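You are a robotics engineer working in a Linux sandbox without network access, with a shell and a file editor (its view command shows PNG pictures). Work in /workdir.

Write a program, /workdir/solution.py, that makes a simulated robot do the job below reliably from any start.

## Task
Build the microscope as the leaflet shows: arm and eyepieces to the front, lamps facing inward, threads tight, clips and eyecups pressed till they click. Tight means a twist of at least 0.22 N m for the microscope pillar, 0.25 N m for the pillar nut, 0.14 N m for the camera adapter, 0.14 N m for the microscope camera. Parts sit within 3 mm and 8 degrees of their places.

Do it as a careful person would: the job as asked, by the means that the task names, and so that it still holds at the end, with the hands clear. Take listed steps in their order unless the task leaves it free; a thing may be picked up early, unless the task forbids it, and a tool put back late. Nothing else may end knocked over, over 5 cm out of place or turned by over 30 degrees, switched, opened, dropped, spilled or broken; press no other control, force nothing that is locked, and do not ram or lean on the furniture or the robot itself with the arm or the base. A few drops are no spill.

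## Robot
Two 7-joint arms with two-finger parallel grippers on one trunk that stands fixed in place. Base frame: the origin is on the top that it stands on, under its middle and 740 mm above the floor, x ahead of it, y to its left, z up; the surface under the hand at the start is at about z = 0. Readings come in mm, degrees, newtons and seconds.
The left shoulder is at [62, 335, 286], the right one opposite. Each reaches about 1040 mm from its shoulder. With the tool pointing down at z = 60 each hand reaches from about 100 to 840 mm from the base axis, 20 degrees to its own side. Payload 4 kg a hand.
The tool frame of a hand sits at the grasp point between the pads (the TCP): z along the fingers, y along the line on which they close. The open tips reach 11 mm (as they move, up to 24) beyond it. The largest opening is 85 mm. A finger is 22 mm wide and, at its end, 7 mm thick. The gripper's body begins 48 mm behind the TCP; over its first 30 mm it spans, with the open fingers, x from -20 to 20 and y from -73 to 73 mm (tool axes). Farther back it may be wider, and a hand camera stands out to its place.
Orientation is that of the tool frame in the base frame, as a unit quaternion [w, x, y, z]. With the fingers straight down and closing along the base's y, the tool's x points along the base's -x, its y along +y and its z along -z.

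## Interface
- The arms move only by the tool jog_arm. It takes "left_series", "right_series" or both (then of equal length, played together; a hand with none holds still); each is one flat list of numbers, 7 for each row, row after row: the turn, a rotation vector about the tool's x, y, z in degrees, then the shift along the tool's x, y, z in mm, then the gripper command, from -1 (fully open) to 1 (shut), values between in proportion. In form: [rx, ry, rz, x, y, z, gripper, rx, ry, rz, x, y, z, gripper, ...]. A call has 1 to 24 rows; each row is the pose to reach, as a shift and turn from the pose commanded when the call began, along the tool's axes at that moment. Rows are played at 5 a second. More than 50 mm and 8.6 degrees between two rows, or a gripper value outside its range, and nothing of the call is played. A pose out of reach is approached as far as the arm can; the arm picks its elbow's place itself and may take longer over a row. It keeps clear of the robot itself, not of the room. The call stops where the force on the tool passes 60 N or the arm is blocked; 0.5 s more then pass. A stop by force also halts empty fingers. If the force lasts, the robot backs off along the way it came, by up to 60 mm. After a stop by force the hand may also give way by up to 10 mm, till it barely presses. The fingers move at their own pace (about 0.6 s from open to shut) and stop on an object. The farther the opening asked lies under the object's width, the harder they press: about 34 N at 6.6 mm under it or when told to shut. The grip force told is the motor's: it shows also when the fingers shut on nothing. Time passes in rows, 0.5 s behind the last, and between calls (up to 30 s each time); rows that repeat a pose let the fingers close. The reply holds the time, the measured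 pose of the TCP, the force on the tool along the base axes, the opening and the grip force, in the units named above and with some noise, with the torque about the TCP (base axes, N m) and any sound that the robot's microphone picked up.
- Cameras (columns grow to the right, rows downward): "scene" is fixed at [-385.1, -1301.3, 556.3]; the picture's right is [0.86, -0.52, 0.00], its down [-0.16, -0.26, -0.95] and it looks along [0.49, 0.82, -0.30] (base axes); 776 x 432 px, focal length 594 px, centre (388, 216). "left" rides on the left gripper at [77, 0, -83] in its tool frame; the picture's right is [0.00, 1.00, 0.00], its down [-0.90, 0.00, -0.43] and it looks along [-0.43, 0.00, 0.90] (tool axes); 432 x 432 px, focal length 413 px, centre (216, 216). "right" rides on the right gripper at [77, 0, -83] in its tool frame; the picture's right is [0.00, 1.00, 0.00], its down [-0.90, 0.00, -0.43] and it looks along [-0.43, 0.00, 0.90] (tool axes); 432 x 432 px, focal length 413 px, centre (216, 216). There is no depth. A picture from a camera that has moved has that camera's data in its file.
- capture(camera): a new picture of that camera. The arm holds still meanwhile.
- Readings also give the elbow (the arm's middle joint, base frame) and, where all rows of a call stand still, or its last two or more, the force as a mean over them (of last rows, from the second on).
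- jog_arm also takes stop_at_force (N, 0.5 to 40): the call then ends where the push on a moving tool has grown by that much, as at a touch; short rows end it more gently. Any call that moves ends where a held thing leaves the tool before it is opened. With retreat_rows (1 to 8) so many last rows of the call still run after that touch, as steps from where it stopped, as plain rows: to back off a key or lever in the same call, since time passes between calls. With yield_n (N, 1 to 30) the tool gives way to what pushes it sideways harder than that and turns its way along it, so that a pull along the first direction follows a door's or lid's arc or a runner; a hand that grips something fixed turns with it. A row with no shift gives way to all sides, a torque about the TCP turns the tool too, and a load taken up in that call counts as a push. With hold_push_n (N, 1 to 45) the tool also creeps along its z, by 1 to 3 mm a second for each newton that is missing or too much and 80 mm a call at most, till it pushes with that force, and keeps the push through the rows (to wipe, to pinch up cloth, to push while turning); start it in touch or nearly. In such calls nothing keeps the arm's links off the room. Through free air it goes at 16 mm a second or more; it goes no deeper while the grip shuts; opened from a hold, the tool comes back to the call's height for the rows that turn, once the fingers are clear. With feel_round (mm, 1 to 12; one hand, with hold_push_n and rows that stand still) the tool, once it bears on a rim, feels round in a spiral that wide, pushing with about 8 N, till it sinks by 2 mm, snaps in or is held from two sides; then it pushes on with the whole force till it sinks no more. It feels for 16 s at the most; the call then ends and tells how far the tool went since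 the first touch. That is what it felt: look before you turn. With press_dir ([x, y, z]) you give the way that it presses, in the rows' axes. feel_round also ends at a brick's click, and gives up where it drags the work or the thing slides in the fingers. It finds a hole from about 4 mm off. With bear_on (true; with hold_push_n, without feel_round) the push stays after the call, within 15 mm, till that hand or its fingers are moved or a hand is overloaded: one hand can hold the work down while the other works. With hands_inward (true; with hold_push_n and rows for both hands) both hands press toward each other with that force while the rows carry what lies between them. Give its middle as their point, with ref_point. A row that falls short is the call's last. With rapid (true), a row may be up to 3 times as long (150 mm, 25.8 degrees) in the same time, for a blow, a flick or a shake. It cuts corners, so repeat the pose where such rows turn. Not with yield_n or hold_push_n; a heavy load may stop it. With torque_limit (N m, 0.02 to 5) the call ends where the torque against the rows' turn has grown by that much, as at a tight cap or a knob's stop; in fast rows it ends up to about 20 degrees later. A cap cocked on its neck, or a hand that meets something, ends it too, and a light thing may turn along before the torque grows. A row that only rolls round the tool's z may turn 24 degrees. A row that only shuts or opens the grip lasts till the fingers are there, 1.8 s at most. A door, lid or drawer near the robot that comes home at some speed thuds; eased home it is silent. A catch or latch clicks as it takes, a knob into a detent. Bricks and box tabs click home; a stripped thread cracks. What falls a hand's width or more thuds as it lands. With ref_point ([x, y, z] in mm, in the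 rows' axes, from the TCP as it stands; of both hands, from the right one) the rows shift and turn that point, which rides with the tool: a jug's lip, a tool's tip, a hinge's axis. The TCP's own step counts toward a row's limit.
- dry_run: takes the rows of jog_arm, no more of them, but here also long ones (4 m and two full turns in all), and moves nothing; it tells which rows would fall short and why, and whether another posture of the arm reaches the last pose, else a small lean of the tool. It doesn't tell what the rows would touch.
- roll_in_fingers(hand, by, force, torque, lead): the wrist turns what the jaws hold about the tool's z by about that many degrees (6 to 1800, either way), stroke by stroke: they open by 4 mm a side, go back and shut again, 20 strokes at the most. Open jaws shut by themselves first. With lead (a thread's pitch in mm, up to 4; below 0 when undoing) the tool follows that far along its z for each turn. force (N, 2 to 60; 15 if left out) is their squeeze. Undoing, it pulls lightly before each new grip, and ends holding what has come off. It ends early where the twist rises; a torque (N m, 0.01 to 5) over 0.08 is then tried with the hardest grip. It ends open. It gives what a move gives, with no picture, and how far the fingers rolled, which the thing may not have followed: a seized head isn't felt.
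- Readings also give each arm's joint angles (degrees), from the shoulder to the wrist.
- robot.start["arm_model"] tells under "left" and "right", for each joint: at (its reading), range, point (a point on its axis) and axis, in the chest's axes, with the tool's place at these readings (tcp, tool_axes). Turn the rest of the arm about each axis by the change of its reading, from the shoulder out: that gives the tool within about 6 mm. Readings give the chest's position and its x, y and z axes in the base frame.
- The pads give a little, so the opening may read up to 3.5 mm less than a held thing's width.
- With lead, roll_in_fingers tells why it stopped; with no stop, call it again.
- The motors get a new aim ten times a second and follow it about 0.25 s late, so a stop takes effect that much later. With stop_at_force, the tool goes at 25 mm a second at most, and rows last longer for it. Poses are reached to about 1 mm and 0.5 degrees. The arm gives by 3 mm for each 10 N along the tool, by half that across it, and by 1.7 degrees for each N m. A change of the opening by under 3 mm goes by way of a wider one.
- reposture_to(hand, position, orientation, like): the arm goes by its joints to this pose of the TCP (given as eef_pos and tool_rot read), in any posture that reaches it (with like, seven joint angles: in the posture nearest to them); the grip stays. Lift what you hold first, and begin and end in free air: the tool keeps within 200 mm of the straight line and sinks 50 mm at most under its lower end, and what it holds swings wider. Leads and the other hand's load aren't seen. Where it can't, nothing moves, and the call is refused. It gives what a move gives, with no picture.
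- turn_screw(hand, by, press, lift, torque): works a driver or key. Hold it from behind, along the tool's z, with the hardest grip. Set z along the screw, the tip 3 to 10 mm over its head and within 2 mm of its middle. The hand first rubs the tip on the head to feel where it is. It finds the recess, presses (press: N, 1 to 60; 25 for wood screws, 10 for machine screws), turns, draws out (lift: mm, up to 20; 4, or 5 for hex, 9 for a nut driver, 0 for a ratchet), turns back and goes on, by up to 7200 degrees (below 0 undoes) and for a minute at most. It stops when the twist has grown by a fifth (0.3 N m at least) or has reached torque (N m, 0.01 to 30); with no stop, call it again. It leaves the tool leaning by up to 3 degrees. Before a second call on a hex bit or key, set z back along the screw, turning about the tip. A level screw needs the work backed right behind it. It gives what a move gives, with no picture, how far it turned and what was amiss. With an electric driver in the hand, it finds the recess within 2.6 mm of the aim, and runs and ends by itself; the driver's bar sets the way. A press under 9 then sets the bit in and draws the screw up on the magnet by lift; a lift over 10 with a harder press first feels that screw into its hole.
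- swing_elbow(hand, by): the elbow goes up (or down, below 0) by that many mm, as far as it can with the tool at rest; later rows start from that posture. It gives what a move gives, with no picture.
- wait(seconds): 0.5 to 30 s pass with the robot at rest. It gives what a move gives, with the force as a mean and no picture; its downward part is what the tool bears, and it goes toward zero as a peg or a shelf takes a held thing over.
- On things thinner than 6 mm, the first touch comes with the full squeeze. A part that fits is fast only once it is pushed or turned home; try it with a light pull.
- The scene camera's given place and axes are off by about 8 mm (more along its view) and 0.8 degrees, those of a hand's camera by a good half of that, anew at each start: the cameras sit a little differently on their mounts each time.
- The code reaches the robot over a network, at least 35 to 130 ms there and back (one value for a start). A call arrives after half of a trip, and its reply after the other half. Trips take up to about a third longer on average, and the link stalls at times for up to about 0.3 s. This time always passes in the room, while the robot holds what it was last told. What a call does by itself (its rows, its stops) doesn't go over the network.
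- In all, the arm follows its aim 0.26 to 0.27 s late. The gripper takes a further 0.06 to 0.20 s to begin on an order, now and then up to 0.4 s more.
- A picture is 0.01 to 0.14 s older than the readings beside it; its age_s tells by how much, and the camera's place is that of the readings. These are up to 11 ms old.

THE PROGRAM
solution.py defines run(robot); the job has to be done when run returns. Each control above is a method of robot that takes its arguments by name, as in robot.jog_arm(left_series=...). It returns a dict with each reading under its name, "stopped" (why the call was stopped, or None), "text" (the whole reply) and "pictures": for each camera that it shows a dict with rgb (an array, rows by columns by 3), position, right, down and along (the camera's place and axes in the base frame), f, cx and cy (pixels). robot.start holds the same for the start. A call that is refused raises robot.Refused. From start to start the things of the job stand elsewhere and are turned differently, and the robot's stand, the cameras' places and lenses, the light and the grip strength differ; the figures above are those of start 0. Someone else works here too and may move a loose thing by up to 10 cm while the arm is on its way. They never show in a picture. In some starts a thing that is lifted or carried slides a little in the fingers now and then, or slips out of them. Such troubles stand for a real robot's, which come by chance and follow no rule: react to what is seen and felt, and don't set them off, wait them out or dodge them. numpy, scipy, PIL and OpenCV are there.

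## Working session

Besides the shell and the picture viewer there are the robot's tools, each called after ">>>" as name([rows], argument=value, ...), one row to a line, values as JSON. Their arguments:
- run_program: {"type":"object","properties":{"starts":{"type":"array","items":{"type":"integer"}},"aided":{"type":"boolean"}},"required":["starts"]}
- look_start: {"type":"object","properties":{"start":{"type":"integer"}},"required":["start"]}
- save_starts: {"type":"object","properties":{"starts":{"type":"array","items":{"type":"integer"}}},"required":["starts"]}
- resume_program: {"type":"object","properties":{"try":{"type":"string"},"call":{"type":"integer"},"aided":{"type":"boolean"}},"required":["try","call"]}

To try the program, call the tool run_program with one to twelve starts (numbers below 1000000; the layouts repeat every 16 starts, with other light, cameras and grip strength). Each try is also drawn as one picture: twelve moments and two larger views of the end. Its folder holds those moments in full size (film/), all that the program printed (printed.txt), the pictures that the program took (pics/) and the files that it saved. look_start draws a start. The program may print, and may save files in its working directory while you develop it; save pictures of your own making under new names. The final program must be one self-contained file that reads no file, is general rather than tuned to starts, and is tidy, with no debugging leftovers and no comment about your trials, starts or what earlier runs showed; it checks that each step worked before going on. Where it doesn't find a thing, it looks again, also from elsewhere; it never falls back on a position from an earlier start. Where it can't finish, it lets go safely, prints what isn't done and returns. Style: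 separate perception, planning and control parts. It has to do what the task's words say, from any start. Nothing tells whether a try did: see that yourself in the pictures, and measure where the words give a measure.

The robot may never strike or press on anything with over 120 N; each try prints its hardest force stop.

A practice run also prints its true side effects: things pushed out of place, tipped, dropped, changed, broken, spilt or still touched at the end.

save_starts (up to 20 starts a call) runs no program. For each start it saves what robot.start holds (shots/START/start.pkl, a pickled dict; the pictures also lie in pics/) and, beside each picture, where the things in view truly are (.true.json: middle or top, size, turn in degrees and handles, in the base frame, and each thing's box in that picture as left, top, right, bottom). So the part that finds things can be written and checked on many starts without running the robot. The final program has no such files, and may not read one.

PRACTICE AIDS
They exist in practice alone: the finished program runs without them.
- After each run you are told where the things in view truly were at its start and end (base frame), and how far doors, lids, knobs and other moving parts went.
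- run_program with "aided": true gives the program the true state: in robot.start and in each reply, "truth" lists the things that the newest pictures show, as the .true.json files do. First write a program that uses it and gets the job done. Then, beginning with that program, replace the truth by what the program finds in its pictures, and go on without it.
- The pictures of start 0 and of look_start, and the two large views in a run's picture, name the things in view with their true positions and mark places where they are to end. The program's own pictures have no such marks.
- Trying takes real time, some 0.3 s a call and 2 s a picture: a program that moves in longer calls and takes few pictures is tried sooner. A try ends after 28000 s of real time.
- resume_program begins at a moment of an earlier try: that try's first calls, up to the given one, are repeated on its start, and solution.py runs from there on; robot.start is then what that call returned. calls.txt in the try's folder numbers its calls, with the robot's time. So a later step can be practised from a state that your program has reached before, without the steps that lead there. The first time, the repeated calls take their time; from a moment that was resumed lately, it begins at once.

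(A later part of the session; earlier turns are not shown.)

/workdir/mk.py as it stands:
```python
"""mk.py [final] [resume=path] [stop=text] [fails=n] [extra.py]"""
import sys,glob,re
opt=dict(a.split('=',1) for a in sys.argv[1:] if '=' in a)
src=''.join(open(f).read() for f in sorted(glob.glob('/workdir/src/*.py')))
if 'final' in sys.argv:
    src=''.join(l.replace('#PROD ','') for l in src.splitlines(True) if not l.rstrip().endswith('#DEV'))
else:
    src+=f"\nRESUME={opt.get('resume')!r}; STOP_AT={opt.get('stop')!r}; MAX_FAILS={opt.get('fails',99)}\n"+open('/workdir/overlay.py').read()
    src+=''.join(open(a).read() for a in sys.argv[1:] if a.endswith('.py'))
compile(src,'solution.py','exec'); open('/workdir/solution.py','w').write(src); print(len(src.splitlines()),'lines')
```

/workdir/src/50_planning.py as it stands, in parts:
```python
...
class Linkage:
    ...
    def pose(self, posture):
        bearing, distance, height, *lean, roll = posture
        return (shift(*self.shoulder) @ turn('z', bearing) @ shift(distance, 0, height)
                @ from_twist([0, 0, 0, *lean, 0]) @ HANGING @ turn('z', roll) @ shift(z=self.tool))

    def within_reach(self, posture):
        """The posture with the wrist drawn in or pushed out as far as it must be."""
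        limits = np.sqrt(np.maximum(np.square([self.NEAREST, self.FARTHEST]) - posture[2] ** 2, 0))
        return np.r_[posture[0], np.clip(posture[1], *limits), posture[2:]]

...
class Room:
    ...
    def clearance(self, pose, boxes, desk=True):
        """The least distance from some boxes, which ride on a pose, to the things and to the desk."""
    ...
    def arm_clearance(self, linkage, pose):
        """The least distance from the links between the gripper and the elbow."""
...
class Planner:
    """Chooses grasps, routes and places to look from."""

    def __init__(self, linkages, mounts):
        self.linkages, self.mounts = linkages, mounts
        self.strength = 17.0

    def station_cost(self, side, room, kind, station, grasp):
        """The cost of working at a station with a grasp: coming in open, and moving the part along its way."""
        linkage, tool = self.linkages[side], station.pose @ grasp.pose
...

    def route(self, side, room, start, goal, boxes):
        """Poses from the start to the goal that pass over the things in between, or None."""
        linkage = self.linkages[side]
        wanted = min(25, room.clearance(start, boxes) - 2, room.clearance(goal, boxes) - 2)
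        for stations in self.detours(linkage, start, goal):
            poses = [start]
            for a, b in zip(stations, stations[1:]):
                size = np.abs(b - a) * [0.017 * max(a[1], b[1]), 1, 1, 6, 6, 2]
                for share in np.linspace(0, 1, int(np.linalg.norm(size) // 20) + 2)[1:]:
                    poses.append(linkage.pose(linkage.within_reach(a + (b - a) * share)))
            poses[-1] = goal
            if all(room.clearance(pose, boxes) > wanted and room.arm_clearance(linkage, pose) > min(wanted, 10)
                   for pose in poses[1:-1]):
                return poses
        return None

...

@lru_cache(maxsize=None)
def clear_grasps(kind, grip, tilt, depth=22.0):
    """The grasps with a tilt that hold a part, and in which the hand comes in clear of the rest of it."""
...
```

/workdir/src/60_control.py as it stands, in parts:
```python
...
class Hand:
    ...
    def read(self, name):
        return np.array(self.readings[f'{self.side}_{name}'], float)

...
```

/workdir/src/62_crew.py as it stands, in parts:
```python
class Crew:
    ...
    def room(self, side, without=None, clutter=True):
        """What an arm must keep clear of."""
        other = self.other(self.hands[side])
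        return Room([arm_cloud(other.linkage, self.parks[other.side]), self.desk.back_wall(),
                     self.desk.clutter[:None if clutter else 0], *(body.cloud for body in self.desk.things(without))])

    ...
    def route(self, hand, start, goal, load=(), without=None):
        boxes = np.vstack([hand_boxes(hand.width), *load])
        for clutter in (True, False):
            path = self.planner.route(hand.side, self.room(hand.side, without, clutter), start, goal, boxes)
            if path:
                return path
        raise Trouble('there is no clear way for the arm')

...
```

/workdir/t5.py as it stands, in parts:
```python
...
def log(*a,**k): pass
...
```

```bash
cd /workdir; python3 - <<'E'
p='/workdir/src/50_planning.py'; s=open(p).read()
a=s.index("    def route(self"); b=s.index("@lru_cache(maxsize=None)\ndef clear_grasps")
s=s[:a].rstrip()+'''


class Router:
    """Finds a way for a hand, as poses, that passes over the things between a start and a goal."""

    def __init__(self, linkage, room, boxes, start, goal):
        self.linkage, self.room, self.boxes, self.start, self.goal = linkage, room, boxes, start, goal
        self.ends = [(pose[:3, 3], room.clearance(pose, boxes) - 2) for pose in (start, goal)]
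        self.margin = None

    def find(self):
        first, last = self.linkage.posture(self.start), self.linkage.posture(self.goal)
        for self.margin in (25, 12, 5):
            way = self.along(first, last)
            for height in np.arange(max(self.start[2, 3], self.goal[2, 3]), 620, 45):
                way = way or self.over(first, last, height)
            if way:
                return [self.start, *way[1:-1], self.goal]
        return None

    def over(self, first, last, height):
        """Up to a height, across at it, if need be with the arm drawn in or stretched, and down."""
        a, up = self.climb(first, height - self.start[2, 3])
        b, down = self.climb(last, height - self.goal[2, 3]) if up else (None, None)
        if down:
            for distance in (None, min(a[1], b[1]), max(a[1], b[1])):
                bends = [np.r_[end[0], distance, end[2:]] for end in (a, b) if distance]
                across = self.along(a, *bends, b)
                if across:
                    return up + across + down[::-1]
        return None

    def climb(self, posture, rise):
        """The posture reached and the way up to it: straight, or after a step aside where things are close."""
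        steps = [(0, 0), (0, 60), (9, 0), (-9, 0), (0, -60), (9, 60), (-9, 60)]
        for step in steps[:1 if self.margin > 20 else None]:
            aside = posture + np.r_[step, min(rise, 30), 0, 0, 0]
            top = posture + np.r_[step, rise, 0, 0, 0]
            way = self.along(posture, aside, top)
            if way:
                return top, way
        return None, None

    def along(self, *postures):
        """The poses on straight lines through some postures, or None if one isn't clear."""
        poses = []
        for a, b in zip(postures, postures[1:]):
            size = np.abs(b - a) * [0.017 * max(a[1], b[1]), 1, 1, 6, 6, 2]
            poses += [self.linkage.pose(self.linkage.within_reach(posture))
                      for posture in np.linspace(a, b, int(np.linalg.norm(size) // 20) + 2)]
        return poses if all(map(self.clear, poses[::4] + poses)) else None

    def clear(self, pose):
        wanted = min(self.margin, *(room + 0.1 * np.linalg.norm(pose[:3, 3] - end) for end, room in self.ends))
        return self.room.clearance(pose, self.boxes) > wanted and self.room.arm_clearance(self.linkage, pose) > min(wanted, 10)


'''+s[b:]
s=s.replace('"""Chooses grasps, routes and places to look from."""','"""Chooses grasps, and places to look from."""')
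open(p,'w').write(s)
p='/workdir/src/62_crew.py'; s=open(p).read()
s=s.replace("path = self.planner.route(hand.side, self.room(hand.side, without, clutter), start, goal, boxes)","path = Router(hand.linkage, self.room(hand.side, without, clutter), boxes, start, goal).find()")
open(p,'w').write(s)
E
export OMP_NUM_THREADS=1; (timeout 560 python3 t5.py 0 1 2 4 5 7 9 10 > tmp/o1 2>&1 &); timeout 560 python3 t5.py 3 6 11 15 8 12 13 14 2>&1 | tail -20; cat tmp/o1
```

```text
3 110s [ 339. -516.] disc R35/1.8, clip R25/1.7, clip R25/1.8, lamp L-25/1.5, lamp R15/0.7, pill R0/1.4, foot NONE, slee R55/2.3, arm R0/0.9, coll R0/0.5, nut L-15/1.5 R0/0.4, zoom R15/0.6, head R0/0.0, rela R25/1.5, adap R0/0.0, came R0/0.1, eyep R15/0.7, eyep R0/0.3, eyec R0/0.8, eyec R0/0.7
6 135s [362. -16.] disc R0/0.9, clip R0/0.4, clip R0/0.4, lamp L25/1.7, lamp L15/0.9, pill L0/0.0, foot NONE, slee L55/2.2, arm R0/0.6, coll R0/0.5, nut R0/0.4, zoom L0/0.0, head L0/0.0, rela L0/0.4, adap L0/1.5, came L-35/1.6 R0/0.0, eyep L0/0.3, eyep L0/0.5, eyec L0/0.5, eyec R0/0.6
11 147s [337. -16.] disc R35/1.8, clip R0/0.3, clip R0/0.5, lamp L25/1.9, lamp L15/0.9, pill R-25/0.9 L0/0.0, foot L45/3.8, slee L55/2.3, arm R0/0.6, coll L0/0.5, nut L0/0.4, zoom R0/0.0, head L0/0.0, rela R0/0.7, adap R0/0.2, came L0/0.6, eyep L0/0.5, eyep L0/0.4, eyec L0/0.6, eyec R0/0.7
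15 137s [351. -15.] disc R0/0.4, clip R0/0.3, clip R0/0.5, lamp L25/1.8, lamp L15/0.9, pill L0/0.0, foot R45/3.9, slee L55/2.7, arm R0/0.6, coll L0/0.5, nut R0/1.3, zoom L0/0.1, head L0/0.0, rela L0/0.3, adap R0/0.0, came R15/0.8 R0/0.0, eyep L0/0.4, eyep L-15/0.7, eyec L0/0.6, eyec R0/0.6
0 199s [ 381. -108.] disc R0/0.3, clip R0/0.4, clip R0/0.6, lamp R15/1.0, lamp* FAIL, pill R0/1.4, foot R45/3.9, slee R55/2.2, arm L0/0.6, coll L0/0.5, nut L0/1.7, zoom L0/0.1, head R0/0.1, rela R35/1.6, adap L-35/1.5 R0/0.0, came R35/1.3 R0/0.0, eyep L0/0.2, eyep L25/1.4, eyec L-15/0.9, eyec R0/0.9
1 79s [ 288. -266.] disc L0/0.4, clip L0/0.5, clip L0/0.3, lamp R15/1.2, lamp R35/1.9, pill R0/0.0, foot R45/3.5, slee R70/4.6, arm R0/0.8, coll R0/0.5, nut R0/0.4, zoom R35/1.3, head R0/0.3, rela R15/1.6, adap R0/0.0, came R0/3.6, eyep R35/1.3, eyep R25/1.2, eyec R25/1.6, eyec R25/2.2
2 127s [340.  -8.] disc R0/0.4, clip R0/0.3, clip R0/0.5, lamp L15/2.0, lamp L15/0.8, pill L0/1.4, foot L45/3.7, slee R55/3.3, arm R0/0.6, coll R0/0.5, nut R0/1.1, zoom R0/0.0, head R0/0.5, rela L25/1.5, adap R0/0.5, came R0/0.0, eyep L0/0.3, eyep L0/0.3, eyec L15/1.4, eyec L0/0.7
```

```bash
cd /workdir
python3 mk.py fails=2
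```

```text
2429 lines
```

>>> run_program(starts=[19,18,31,22])

```text
start 19: the program ran to its end; ended at 2549 s after 1890 calls; force stops 0; side effects: none; picture: runs/029_start19/film.png
truly, at the start (base frame, mm): microscope base middle [338.0, -516.0, 21.0], turned -90.0 degrees; stage disc middle [206.0, -179.0, 16.0], turned -98.0 degrees; side lamp middle [333.0, -199.0, 45.0], turned -91.0 degrees; side lamp middle [403.0, -200.0, 45.0], turned -91.0 degrees; riser sleeve middle [490.0, -551.0, 52.0], turned -101.0 degrees; focus arm middle [408.0, -355.0, 30.0], turned -89.0 degrees; pillar collar middle [517.0, -145.0, 10.0], turned -68.0 degrees; zoom body middle [109.0, -516.0, 50.0], turned 64.0 degrees; viewing head middle [96.0, -764.0, 40.0], turned -37.0 degrees; relay lens middle [202.0, -518.0, 13.0], turned 69.0 degrees; eyepiece middle [189.0, -593.0, 26.0], turned -74.0 degrees; eyepiece middle [195.0, -735.0, 26.0], turned -103.0 degrees; stage clip middle [199.0, -247.0, 17.0], turned -98.0 degrees; stage clip middle [193.0, -289.0, 17.0], turned -98.0 degrees; microscope pillar middle [579.0, -401.0, 106.0], turned 158.0 degrees; pillar nut middle [205.0, -383.0, 10.0], turned 96.0 degrees
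truly, at the end (base frame, mm): microscope base middle [338.0, -516.0, 21.0], turned -90.0 degrees; stage disc middle [319.0, -517.0, 24.0], turned -97.0 degrees; side lamp middle [319.0, -460.0, 61.0], turned -90.0 degrees; side lamp middle [318.0, -572.0, 61.0], turned 90.0 degrees; riser sleeve middle [413.0, -516.0, 88.0], turned -103.0 degrees; focus arm middle [362.0, -518.0, 170.0], turned -89.0 degrees; zoom body middle [319.0, -519.0, 158.0], turned 95.0 degrees; viewing head middle [303.0, -518.0, 237.0], turned -96.0 degrees; eyepiece middle [272.0, -483.0, 268.0], turned 19.0 degrees; eyepiece middle [284.0, -472.0, 35.0], turned -57.0 degrees; stage clip middle [346.0, -538.0, 31.0], turned -90.0 degrees; stage clip middle [346.0, -494.0, 31.0], turned -90.0 degrees; microscope pillar middle [413.0, -516.0, 126.0], turned 178.0 degrees; pillar nut middle [413.0, -516.0, 230.0], turned 64.0 degrees; camera adapter middle [328.0, -520.0, 275.0], turned -161.0 degrees; microscope camera middle [328.0, -520.0, 314.0], turned -86.0 degrees
The disc has slid in the fingers by 1 mm and 1 degrees.
The lamp has slid in the fingers by 9 mm and 1 degrees.
The pillar has slid in the fingers by 2 mm and 0 degrees.
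The relay has slid in the fingers by 5 mm and 0 degrees.
The eyepiece has slid in the fingers by 4 mm and 5 degrees.
Trying to fit the second eyepiece: the eyepiece does not find its opening.
Trying to fit the second eyepiece: a part has been moved.
Trying to fit the second eyepiece: the eyepiece is not where it seemed to be.
Giving up: dev: too many troubles. Not done: fit the second eyepiece, fit the first eyecup, fit the second eyecup, tighten the pillar nut again, turn the head to the front.

start 18: the program ran to its end; ended at 363 s after 172 calls; force stops 0; side effects: none; picture: runs/029_start18/film.png
truly, at the start (base frame, mm): microscope base middle [341.0, -9.0, 21.0], turned -89.0 degrees; stage disc middle [265.0, 267.0, 16.0], turned -95.0 degrees; side lamp middle [435.0, 263.0, 45.0], turned -92.0 degrees; side lamp middle [505.0, 261.0, 45.0], turned -92.0 degrees; riser sleeve middle [484.0, -243.0, 52.0], turned 107.0 degrees; focus arm middle [397.0, 151.0, 30.0], turned -90.0 degrees; pillar collar middle [340.0, 253.0, 10.0], turned -94.0 degrees; viewing head middle [342.0, -187.0, 40.0], turned 97.0 degrees; eyepiece middle [145.0, -172.0, 26.0], turned -83.0 degrees; eyepiece middle [245.0, -193.0, 26.0], turned -76.0 degrees; stage clip middle [261.0, 199.0, 17.0], turned -95.0 degrees; stage clip middle [257.0, 157.0, 17.0], turned -95.0 degrees; microscope pillar middle [631.0, 204.0, 106.0], turned -118.0 degrees; camera adapter middle [326.0, -341.0, 22.0], turned -179.0 degrees; microscope camera middle [411.0, -361.0, 23.0], turned -109.0 degrees; eyecup middle [228.0, -306.0, 9.0], turned -98.0 degrees
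truly, at the end (base frame, mm): microscope base middle [341.0, -9.0, 21.0], turned -89.0 degrees; stage disc middle [303.0, 124.0, 13.0], turned -118.0 degrees; side lamp middle [435.0, 263.0, 45.0], turned -92.0 degrees; side lamp middle [505.0, 261.0, 45.0], turned -92.0 degrees; riser sleeve middle [484.0, -243.0, 52.0], turned 107.0 degrees; focus arm middle [397.0, 151.0, 30.0], turned -90.0 degrees; pillar collar middle [340.0, 253.0, 10.0], turned -94.0 degrees; zoom body middle [148.0, 75.0, 50.0], turned -118.0 degrees; viewing head middle [342.0, -187.0, 40.0], turned 97.0 degrees; eyepiece middle [145.0, -172.0, 26.0], turned -83.0 degrees; eyepiece middle [245.0, -193.0, 26.0], turned -76.0 degrees; stage clip middle [261.0, 199.0, 17.0], turned -95.0 degrees; stage clip middle [257.0, 157.0, 17.0], turned -95.0 degrees; microscope pillar middle [631.0, 204.0, 106.0], turned -118.0 degrees; camera adapter middle [326.0, -341.0, 22.0], turned -179.0 degrees; microscope camera middle [411.0, -361.0, 23.0], turned -109.0 degrees
Trying to fit the stage disc: the right arm was stopped: stopped in row 8 (right hand): the held thing left the tool; the commanded pose is now the measured one.
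Trying to fit the stage disc: no hand can bring the disc to its place.
Trying to fit the stage disc: no hand can bring the disc to its place.
Giving up: dev: too many troubles. Not done: fit the stage disc, fit the first clip, fit the second clip, fit the first lamp, fit the second lamp, fit the pillar, tighten the pillar, fit the riser sleeve, fit the focus arm, fit the collar, fit the pillar nut, turn the arm to the front, fit the zoom body, fit the viewing head, fit the relay lens, fit the camera adapter, fit the camera, fit the first eyepiece, fit the second eyepiece, fit the first eyecup, fit the second eyecup, tighten the pillar nut again, turn the head to the front.

start 31: the program ran to its end; ended at 880 s after 616 calls; force stops 0; side effects: wj lamp is still touched; picture: runs/029_start31/film.png
truly, at the start (base frame, mm): microscope base middle [350.0, -15.0, 21.0], turned -92.0 degrees; stage disc middle [257.0, 237.0, 16.0], turned -88.0 degrees; side lamp middle [359.0, 301.0, 45.0], turned -81.0 degrees; side lamp middle [428.0, 312.0, 45.0], turned -81.0 degrees; riser sleeve middle [520.0, 150.0, 52.0], turned -75.0 degrees; focus arm middle [397.0, 150.0, 30.0], turned -91.0 degrees; pillar collar middle [567.0, 277.0, 10.0], turned 166.0 degrees; zoom body middle [94.0, -164.0, 50.0], turned -65.0 degrees; viewing head middle [337.0, -183.0, 40.0], turned -107.0 degrees; relay lens middle [274.0, -292.0, 13.0], turned -70.0 degrees; eyepiece middle [239.0, -153.0, 26.0], turned -67.0 degrees; eyepiece middle [204.0, -305.0, 26.0], turned -166.0 degrees; stage clip middle [262.0, 169.0, 17.0], turned -88.0 degrees; stage clip middle [264.0, 127.0, 17.0], turned -88.0 degrees; microscope pillar middle [177.0, -67.0, 106.0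], turned -115.0 degrees; pillar nut middle [125.0, 212.0, 10.0], turned -89.0 degrees
truly, at the end (base frame, mm): microscope base middle [350.0, -15.0, 21.0], turned -92.0 degrees; stage disc middle [331.0, -14.0, 24.0], turned -135.0 degrees; side lamp middle [332.0, 16.0, 42.0], turned -92.0 degrees; side lamp middle [335.0, 47.0, 81.0], turned -93.0 degrees; riser sleeve middle [520.0, 150.0, 52.0], turned -75.0 degrees; focus arm middle [397.0, 150.0, 30.0], turned -91.0 degrees; viewing head middle [337.0, -183.0, 40.0], turned -107.0 degrees; relay lens middle [274.0, -292.0, 13.0], turned -70.0 degrees; eyepiece middle [239.0, -153.0, 26.0], turned -67.0 degrees; eyepiece middle [204.0, -305.0, 26.0], turned -166.0 degrees; stage clip middle [358.0, -37.0, 31.0], turned -92.0 degrees; stage clip middle [359.0, 7.0, 31.0], turned -92.0 degrees; microscope pillar middle [177.0, -67.0, 106.0], turned -115.0 degrees; camera adapter middle [371.0, -348.0, 22.0], turned 163.0 degrees; microscope camera middle [254.0, -392.0, 23.0], turned 96.0 degrees; eyecup middle [328.0, -277.0, 9.0], turned -81.0 degrees
The lamp has slid in the fingers by 9 mm and 2 degrees.
Trying to fit the first lamp: the lamp does not come to its seat.
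Trying to fit the first lamp: a part has been moved.
The lamp has slid in the fingers by 4 mm and 0 degrees.
Trying to fit the first lamp: the lamp does not come to its seat.
Giving up: dev: too many troubles. Not done: fit the first lamp, fit the second lamp, fit the pillar, tighten the pillar, fit the riser sleeve, fit the focus arm, fit the collar, fit the pillar nut, turn the arm to the front, fit the zoom body, fit the viewing head, fit the relay lens, fit the camera adapter, fit the camera, fit the first eyepiece, fit the second eyepiece, fit the first eyecup, fit the second eyecup, tighten the pillar nut again, turn the head to the front.

start 22: the program ran to its end; ended at 703 s after 457 calls; force stops 0; side effects: none; picture: runs/029_start22/film.png
truly, at the start (base frame, mm): microscope base middle [363.0, -16.0, 21.0], turned -91.0 degrees; stage disc middle [214.0, 316.0, 16.0], turned -71.0 degrees; side lamp middle [469.0, 264.0, 45.0], turned -92.0 degrees; side lamp middle [539.0, 261.0, 45.0], turned -92.0 degrees; riser sleeve middle [268.0, 143.0, 52.0], turned 59.0 degrees; focus arm middle [393.0, 146.0, 30.0], turned -93.0 degrees; pillar collar middle [118.0, 48.0, 10.0], turned -37.0 degrees; zoom body middle [144.0, -42.0, 50.0], turned 143.0 degrees; viewing head middle [381.0, -181.0, 40.0], turned -91.0 degrees; relay lens middle [135.0, -178.0, 13.0], turned -97.0 degrees; eyepiece middle [281.0, -179.0, 26.0], turned -117.0 degrees; eyepiece middle [237.0, -336.0, 26.0], turned -71.0 degrees; stage clip middle [238.0, 252.0, 17.0], turned -71.0 degrees; microscope pillar middle [520.0, 165.0, 106.0], turned 62.0 degrees; pillar nut middle [345.0, 242.0, 10.0], turned -114.0 degrees; camera adapter middle [471.0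, -172.0, 22.0], turned 21.0 degrees
truly, at the end (base frame, mm): microscope base middle [363.0, -15.0, 21.0], turned -91.0 degrees; stage disc middle [343.0, -15.0, 24.0], turned -133.0 degrees; side lamp middle [344.0, 41.0, 61.0], turned -91.0 degrees; side lamp middle [539.0, 261.0, 45.0], turned -92.0 degrees; riser sleeve middle [268.0, 143.0, 52.0], turned 59.0 degrees; focus arm middle [393.0, 146.0, 30.0], turned -93.0 degrees; pillar collar middle [118.0, 48.0, 10.0], turned -37.0 degrees; zoom body middle [144.0, -42.0, 50.0], turned 143.0 degrees; viewing head middle [381.0, -181.0, 40.0], turned -91.0 degrees; relay lens middle [135.0, -178.0, 13.0], turned -97.0 degrees; eyepiece middle [281.0, -179.0, 26.0], turned -117.0 degrees; eyepiece middle [237.0, -336.0, 26.0], turned -71.0 degrees; stage clip middle [371.0, -38.0, 31.0], turned -91.0 degrees; stage clip middle [371.0, 9.0, 31.0], turned -99.0 degrees; microscope pillar middle [520.0, 165.0, 106.0], turned 62.0 degrees; pillar nut middle [345.0, 242.0, 10.0], turned -114.0 degrees
The clip has slid in the fingers by 2 mm and 4 degrees.
The lamp has slid in the fingers by 5 mm and 0 degrees.
Trying to fit the second lamp: no hand can bring the lamp to its place.
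Trying to fit the second lamp: no hand can bring the lamp to its place.
Trying to fit the second lamp: no hand can bring the lamp to its place.
Giving up: dev: too many troubles. Not done: fit the second lamp, fit the pillar, tighten the pillar, fit the riser sleeve, fit the focus arm, fit the collar, fit the pillar nut, turn the arm to the front, fit the zoom body, fit the viewing head, fit the relay lens, fit the camera adapter, fit the camera, fit the first eyepiece, fit the second eyepiece, fit the first eyecup, fit the second eyecup, tighten the pillar nut again, turn the head to the front.
```

```bash
cd /workdir; cut -c1-210 runs/029_start19/log.txt | grep -v "stroke" | sed -n 1,150p
```

```text
   8     21 strength [17.9, 17.2]
  94    134 mount left [ 3.46 -0.72 -5.11  0.34 -0.09 -0.15]
  94    134 mount right [-1.31 -4.83  4.44  0.18 -0.12 -0.28]
  94    134 parts; missing [] racks 2 cpu 65 clip 211,-291,6 L0 q0.85 | disc 206,-179,12 L0 q0.84 | clip 217,-250,6 L0 q0.85 | head 105,-751,-0 L0 q0.75 | sleeve 490,-551,0 L0 q0.72 | zoom 108,-516,-0 L0 q0.68 
 122    219 mount left [ 3.57 -0.82 -5.03  0.34 -0.09 -0.16]
 122    219 mount right [-1.22 -4.86  4.51  0.18 -0.12 -0.28]
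 122    219 ===== fit the stage disc real 277 cpu 80
 124    240 plan disc right 35 30 cost 1.79
 128    247 seen disc [ 0.21  0.12 -0.    0.   -0.    0.  ] 0.50 k0128_0
 142    263 grip 57.30 21.8 [-0.04  0.11  0.03] [ 0.28 -0.    0.86  0.16 -0.15  0.04]
 144    264 in hand [-0.15  0.27  0.11 -0.52 -0.09  0.37] 0.39 k0144_1
 148    272 in hand [-1.01  0.22  0.77 -0.09  0.55  0.06] 0.61 0.64 k0148_2
 148    272 PRINT The disc has slid in the fingers by 1 mm and 1 degrees.
 151    274 in hand [-0.13 -0.03  0.66 -0.08 -0.03  0.06] 0.64 0.65 k0151_3
 151    274 locate base [ 0.23  0.28 -0.    0.   -0.   -0.18] 0.60 3265 k0151_4
 165    288   lower -2.50 True [-0.69  0.03  0.4   0.09  0.08 -0.09] 
 166    289   force [-0.36  0.46  0.37] at [-0.69  0.03  0.4   0.09  0.08 -0.09] 
 167    290   lower -3 True [-0.69  0.03  0.4   0.09  0.08 -0.09] 
 169    293   force [-0.85  0.32  3.31] at [-0.67  0.08  0.2  -0.02  0.05 -0.06] 
 177    302 after [-0.16 -0.08 -1.15  0.08 -0.    0.  ] 0.87 245 k0177_5
 177    302 ===== fit the first clip real 358 cpu 90
 178    302 plan clip right 25 60 cost 1.66
 181    312 seen clip [-0.15 -0.34 -0.   -0.   -0.   -0.07] 0.82 k0181_6
 192    324 grip 12.10 22.1 [0.33 0.13 1.21] [ 0.58  0.23 -0.38 -0.17  0.11 -0.04]
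 194    325 in hand [-0.52  0.23 -0.56  0.19 -0.72 -0.22] 0.58 k0194_7
 198    332 in hand [-0.11 -0.02 -0.29  0.09 -0.16  0.  ] 0.68 0.70 k0198_8
 201    334 in hand [ 0.14 -0.1  -0.09  0.11 -0.14  0.03] 0.74 0.77 k0201_9
 201    334 locate base [-0.41 -0.03 -0.    0.   -0.    0.24] 0.66 2533 k0201_10
 214    347   lower 2.30 False [ 0.04  0.28  2.41 -0.13  0.02  0.2 ] 
 215    348   force [ 0.1 -1.7  0.3] at [ 0.11  0.32  2.2  -0.05 -0.06  0.31] 
 216    350   SOUND snap
 216    350   lower -3 True [-0.09 -0.16 -0.29 -0.03  0.08  0.17] snap
 218    353   force [-0.26 -0.28  3.06] at [-0.09 -0.16 -0.29 -0.03  0.08  0.17] snap
 226    362 after [ 0.14 -0.11  0.25 -0.02 -0.04 -0.23] 0.79 179 k0226_11
 226    362 ===== fit the second clip real 418 cpu 97
 227    362 plan clip right 25 60 cost 1.76
 230    373 seen clip [-0.13 -0.16 -0.    0.   -0.    0.03] 0.79 k0230_12
 244    387 grip 12.10 21.7 [ 0.2  -0.05 -0.12] [-0.05 -0.13  0.47 -0.04 -0.26  0.36]
 246    388 in hand [-0.6   0.28 -0.59  0.08 -0.38 -0.08] 0.44 k0246_13
 250    395 in hand [-0.06  0.07 -0.02  0.03 -0.2  -0.07] 0.69 0.69 k0250_14
 253    398 in hand [ 0.04 -0.17  0.08  0.   -0.03 -0.01] 0.72 0.71 k0253_15
 253    398 locate base [ 0.38  0.2  -0.   -0.   -0.   -0.17] 0.64 2121 k0253_16
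 264    410   lower 2.30 False [-0.14  0.02  2.4  -0.04 -0.07  0.11] 
 265    411   force [-0.66 -0.5   0.29] at [-0.14  0.02  2.5  -0.04 -0.07  0.11] 
 266    412   SOUND snap
 266    412   lower -3 True [-0.54  0.32 -0.1  -0.04 -0.07  0.11] snap
 268    415   force [-1.46 -1.73  5.09] at [-0.52  0.35 -0.18 -0.31 -0.1   0.04] snap
 270    416   force [-1.17 -0.07  5.3 ] at [-0.56  0.32 -0.19 -0.22 -0.04  0.02] snap
 271    418   lower -3.19 True [-0.54  0.42 -0.2  -0.04 -0.07  0.11] snap
 273    420   force [-1.05  0.14  5.24] at [-0.6   0.38 -0.19 -0.12  0.01 -0.  ] snap
 282    430 after [-0.29 -0.05  0.43  0.03 -0.08  0.2 ] 0.79 176 k0282_17
 282    430 ===== fit the first lamp real 483 cpu 105
 284    435 plan lamp left -25 0 cost 1.44
 287    443 seen lamp [ 0.14 -0.27  0.13  0.21  0.14  0.25] 0.75 k0287_18
 301    458 grip 16.30 22.2 [-0.05  0.15  0.22] [ 0.24  0.06  0.45  0.27  0.16 -0.11]
 303    459 in hand [-0.02  0.03  0.49 -0.02  0.36 -0.05] 0.47 k0303_19
 308    466 in hand [-3.    0.05  8.54 -0.01 -1.37  0.  ] 0.22 0.47 k0308_20
 308    466 PRINT The lamp has slid in the fingers by 9 mm and 1 degrees.
 312    470 in hand [-0.22  0.09  0.04 -0.    0.    0.02] 0.47 0.51 k0312_21
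 312    470 locate base [-0.5  -1.01 -0.    0.   -0.    0.05] 0.61 2365 k0312_22
 326    484   lower 17.00 False [-0.43 -0.01 17.55  0.23 -0.28 -0.25] 
 327    485   force [-0.4   0.09 -0.26] at [-0.33  0.09 17.85  0.23 -0.28 -0.25] 
 328    487   lower 4 False [ 0.09  0.11  3.65  0.05 -0.3  -0.21] 
 329    488   force [-0.64 -0.01 -0.24] at [ 0.07 -0.01  3.65  0.23 -0.28 -0.25] 
 330    490   lower -3 True [-0.23  0.09 -0.55  0.23 -0.28 -0.25] 
 332    492   force [-1.67 -0.65  3.93] at [-0.23  0.19 -0.65  0.23 -0.28 -0.25] 
 341    502 after [1.03 0.07 0.6  0.08 0.32 0.23] 0.57 370 k0341_23
 341    502 ===== fit the second lamp real 544 cpu 109
 344    511 plan lamp right 15 180 cost 0.71
 348    520 seen lamp [-0.05  0.02 -0.47  0.62  0.02 -0.25] 0.62 k0348_24
 361    536 grip 15.90 21.2 [ 0.11 -0.19  0.44] [-0.68  0.26 -0.85  0.09 -0.1  -0.16]
 363    537 in hand [ 0.22 -0.12  0.21 -0.    0.19 -0.03] 0.24 k0363_25
 368    548 in hand [-0.47  0.07  0.62 -0.03 -0.75  0.02] 0.57 0.61 k0368_26
 371    550 in hand [-0.51 -0.03 -0.08 -0.03 -0.04 -0.01] 0.59 0.60 k0371_27
 371    550 locate base [ 0.26  2.39 -0.   -0.   -0.    0.02] 0.66 2570 k0371_28
 385    565   lower 17.00 False [ 0.22  0.19 16.96  0.   -0.02  0.01] 
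 386    566   force [-0.49 -0.04  0.15] at [ 0.37  0.19 16.77  0.   -0.18  0.01] 
 387    567   lower 4 False [ 0.27  0.59  4.07  0.   -0.18  0.01] 
 388    568   force [-0.27  0.3  -0.33] at [ 0.37  0.59  3.87  0.   -0.18  0.01] 
 389    570   lower -3 False [-0.43  0.29 -1.33  0.   -0.18  0.01] 
 390    571   force [0.07 0.81 3.14] at [-0.43  0.29 -1.33  0.   -0.18  0.01] 
 391    572   lower -4.33 True [-0.43  0.29 -1.33  0.   -0.18  0.01] 
 393    575   force [0.18 1.12 5.64] at [-0.03  0.19 -1.43  0.   -0.18  0.01] 
 402    585 after [ 0.59 -0.18 -1.85 -0.05  0.11 -0.18] 0.59 371 k0402_29
 402    585 ===== fit the pillar real 622 cpu 112
 403    585 plan pillar right 0 345 cost 1.37
 406    591 seen pillar [ 0.94  0.19 -0.   -0.    0.    0.  ] 0.53 k0406_30
 416    603 grip 21.30 21.8 [ 0.   -0.22  0.73] [-0.33 -0.37  0.38  0.01  0.11  0.4 ]
 418    604 in hand [-0.06  0.47  0.19 -0.06 -0.19  0.  ] 0.50 k0418_31
 422    611 in hand [-2.12 -0.01  0.02  0.06  0.45  0.  ] 0.63 0.70 k0422_32
 422    611 PRINT The pillar has slid in the fingers by 2 mm and 0 degrees.
 425    613 in hand [-0.06  0.03 -0.04 -0.02  0.06  0.  ] 0.70 0.70 k0425_33
 425    613 locate base [-2.79 -1.82 -0.    0.    0.    0.06] 0.66 1547 k0425_34
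 439    627   lower 9.50 True [ 0.14 -0.82 13.9  -0.24  0.19  0.07] 
 441    630   force [-0.18 -0.06  6.91] at [ 0.21 -0.95 13.9  -0.24  0.19  0.07] 
 450    639   lower 9.50 True [ 0.98 -0.99 13.99 -0.08 -0.09 -0.05] 
 452    641   force [-0.41  0.2   6.39] at [ 0.88 -0.68 13.99  0.06 -0.01 -0.05] 
 459    649   lower 9.50 True [ 0.71  0.71 13.89  0.03 -0.12  0.07] 
 461    651   force [0.09 0.34 6.79] at [ 0.42  0.69 13.89  0.06 -0.01  0.07] 
 470    660   lower 9.50 True [-0.81  0.81 13.89  0.03 -0.12  0.07] 
 472    662   force [-0.12  0.3   6.55] at [-1.08  0.88 13.89  0.06 -0.01  0.07] 
 481    672   lower 9.50 True [-0.83 -0.11 13.89  0.06 -0.01 -0.05] 
 483    675   force [ 0.04 -0.09  7.01] at [-0.76 -0.24 13.89  0.06 -0.01  0.07] 
 492    684   lower 9.50 False [-0.05  0.08  9.49  0.17 -0.04 -0.39] 
 493    685   force [-0.06  0.35  0.05] at [ 0.02  0.34  9.6   0.28 -0.07 -0.39] 
 494    686   lower 3.40 True [ 1.96 -0.03  5.99  0.03 -0.12 -0.39] 
 496    689   force [3.34 1.16 3.94] at [ 2.57 -0.3   5.99 -0.03 -0.34 -0.39] 
 498    690   force [ 2.35 -0.33  5.9 ] at [ 2.6  -0.2   5.99 -0.03 -0.34 -0.39] 
 500    693   lower 2.99 True [ 2.33 -0.13  5.99 -0.   -0.23 -0.39] 
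 502    695   force [-0.3   0.24  6.4 ] at [ 2.43 -0.15  5.99 -0.   -0.23 -0.39] 
 612    863   tighten False 0.19 [ 3.72  3.22 -0.08] [ -0.15   1.69 182.41] 
 621    874 after [ 1.8  -0.09 -1.77  0.03  0.22  0.  ] 0.66 337 k0621_35
 621    874 ===== tighten the pillar real 938 cpu 116
 623    878 plan pillar left -55 270 cost 5.48
 628    891 locate base [ 2.15 -1.03 -0.   -0.    0.   -0.2 ] 0.74 1037 k0628_36
 628    891 locate pillar [ 0.2   0.09 -0.    0.   -0.    0.  ] 0.64 324 k0628_37
 643    909 grip 41.10 21.7 [-0.05 -0.01  0.21] [-0.38 -0.31 -0.27 -0.31  0.02 -0.13]
 644    910   force [ 0.27  0.09 -0.09] at [ 413.11 -517.68   20.      0.      0.28   -0.33] 
 648    918   tighten False 0.25 [  4.39 -13.09   0.06] [ 2.84 10.48 23.9 ] 
 656    928 ===== fit the riser sleeve real 986 cpu 119
 659    942 plan sleeve right 55 240 cost 2.32
 663    948 seen sleeve [ 0.49  1.37 -0.   -0.   -0.   -0.  ] 0.64 k0663_38
 673    960 grip 33.00 21.9 [ 0.07 -0.4   0.03] [ 0.21  0.13  0.13  0.13 -0.18 -0.2 ]
 675    960 in hand [ 0.23 -0.43 -0.08 -0.16  0.19  0.22] 0.78 k0675_39
 680    969 in hand [-0.36 -0.19 -0.15  0.15  0.28 -0.22] 0.66 0.67 k0680_40
 683    971 in hand [-0.38 -0.03 -0.29  0.1   0.11 -0.15] 0.72 0.71 k0683_41
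 683    971 locate base [0. 0. 0. 0. 0. 0.] 0.00 0 k0683_42
 683    971 locate pillar [0. 0. 0. 0. 0. 0.] 0.00 0 k0683_43
 690    978   lower 186 False [  0.19   1.5  185.77   0.33  -0.06   0.  ] 
 698    986   lower 178 True [  0.68   1.92 180.63   0.49  -0.32  -0.3 ] 
 700    989   force [-0.06  2.58  0.43] at [  0.96   1.58 177.41   0.39  -0.26  -0.18] 
 702    990   lower 178 False [  0.56   1.86 177.57   0.08  -0.44  -0.23] 
 703    991   force [ 0.79  1.11 -0.24] at [  0.46   1.86 177.57   0.08  -0.44  -0.23] 
 704    994   lower 132.57 False [  0.69   2.32 132.96   0.06  -0.39  -0.28] 
 705    995   force [2.15 0.02 0.6 ] at [  0.58   2.27 132.65  -0.03  -0.45  -0.33] 
 707    998   lower 87.58 True [  0.35   2.08 100.75   0.09  -0.26  -0.21] 
 709   1001   force [2.89 2.17 1.94] at [ 0.86  2.37 98.07  0.08 -0.44 -0.23] 
 711   1003   force [0.7  2.49 0.93] at [ 0.75  2.19 97.05  0.09 -0.26 -0.21] 
 713   1006   lower 52.44 False [ 0.84  2.44 52.44  0.01 -0.31 -0.26] 
 714   1007   force [-0.31 -0.04  0.19] at [ 0.82  2.29 52.31 -0.09 -0.25 -0.14] 
 715   1009   lower 7.31 True [ 0.64  2.44 33.74  0.01 -0.31 -0.26] 
 717   1012   force [2.42 1.93 0.69] at [ 0.49  2.06 29.72 -0.04 -0.22 -0.23] 
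 719   1013   force [0.43 0.43 0.19] at [ 0.62  2.09 29.51 -0.09 -0.25 -0.14] 
 720   1015   lower 4 False [ 0.42  2.69  3.91 -0.09 -0.25 -0.14] 
 721   1016   force [-0.12  0.12  0.5 ] at [ 0.52  2.59  4.21 -0.09 -0.25 -0.14] 
 722   1018   lower -3 True [ 0.82  1.99  0.11 -0.09 -0.25 -0.14] 
 724   1021   force [-0.73  0.5   5.86] at [ 1.09  2.22  0.06  0.06 -0.39 -0.28] 
 732   1030 after [ 0.87  1.59 -0.47 -0.6   0.27  0.  ] 0.68 471 k0732_44
 732   1030 ===== fit the focus arm real 1088 cpu 125
 733   1030 plan arm right 0 270 cost 0.90
```

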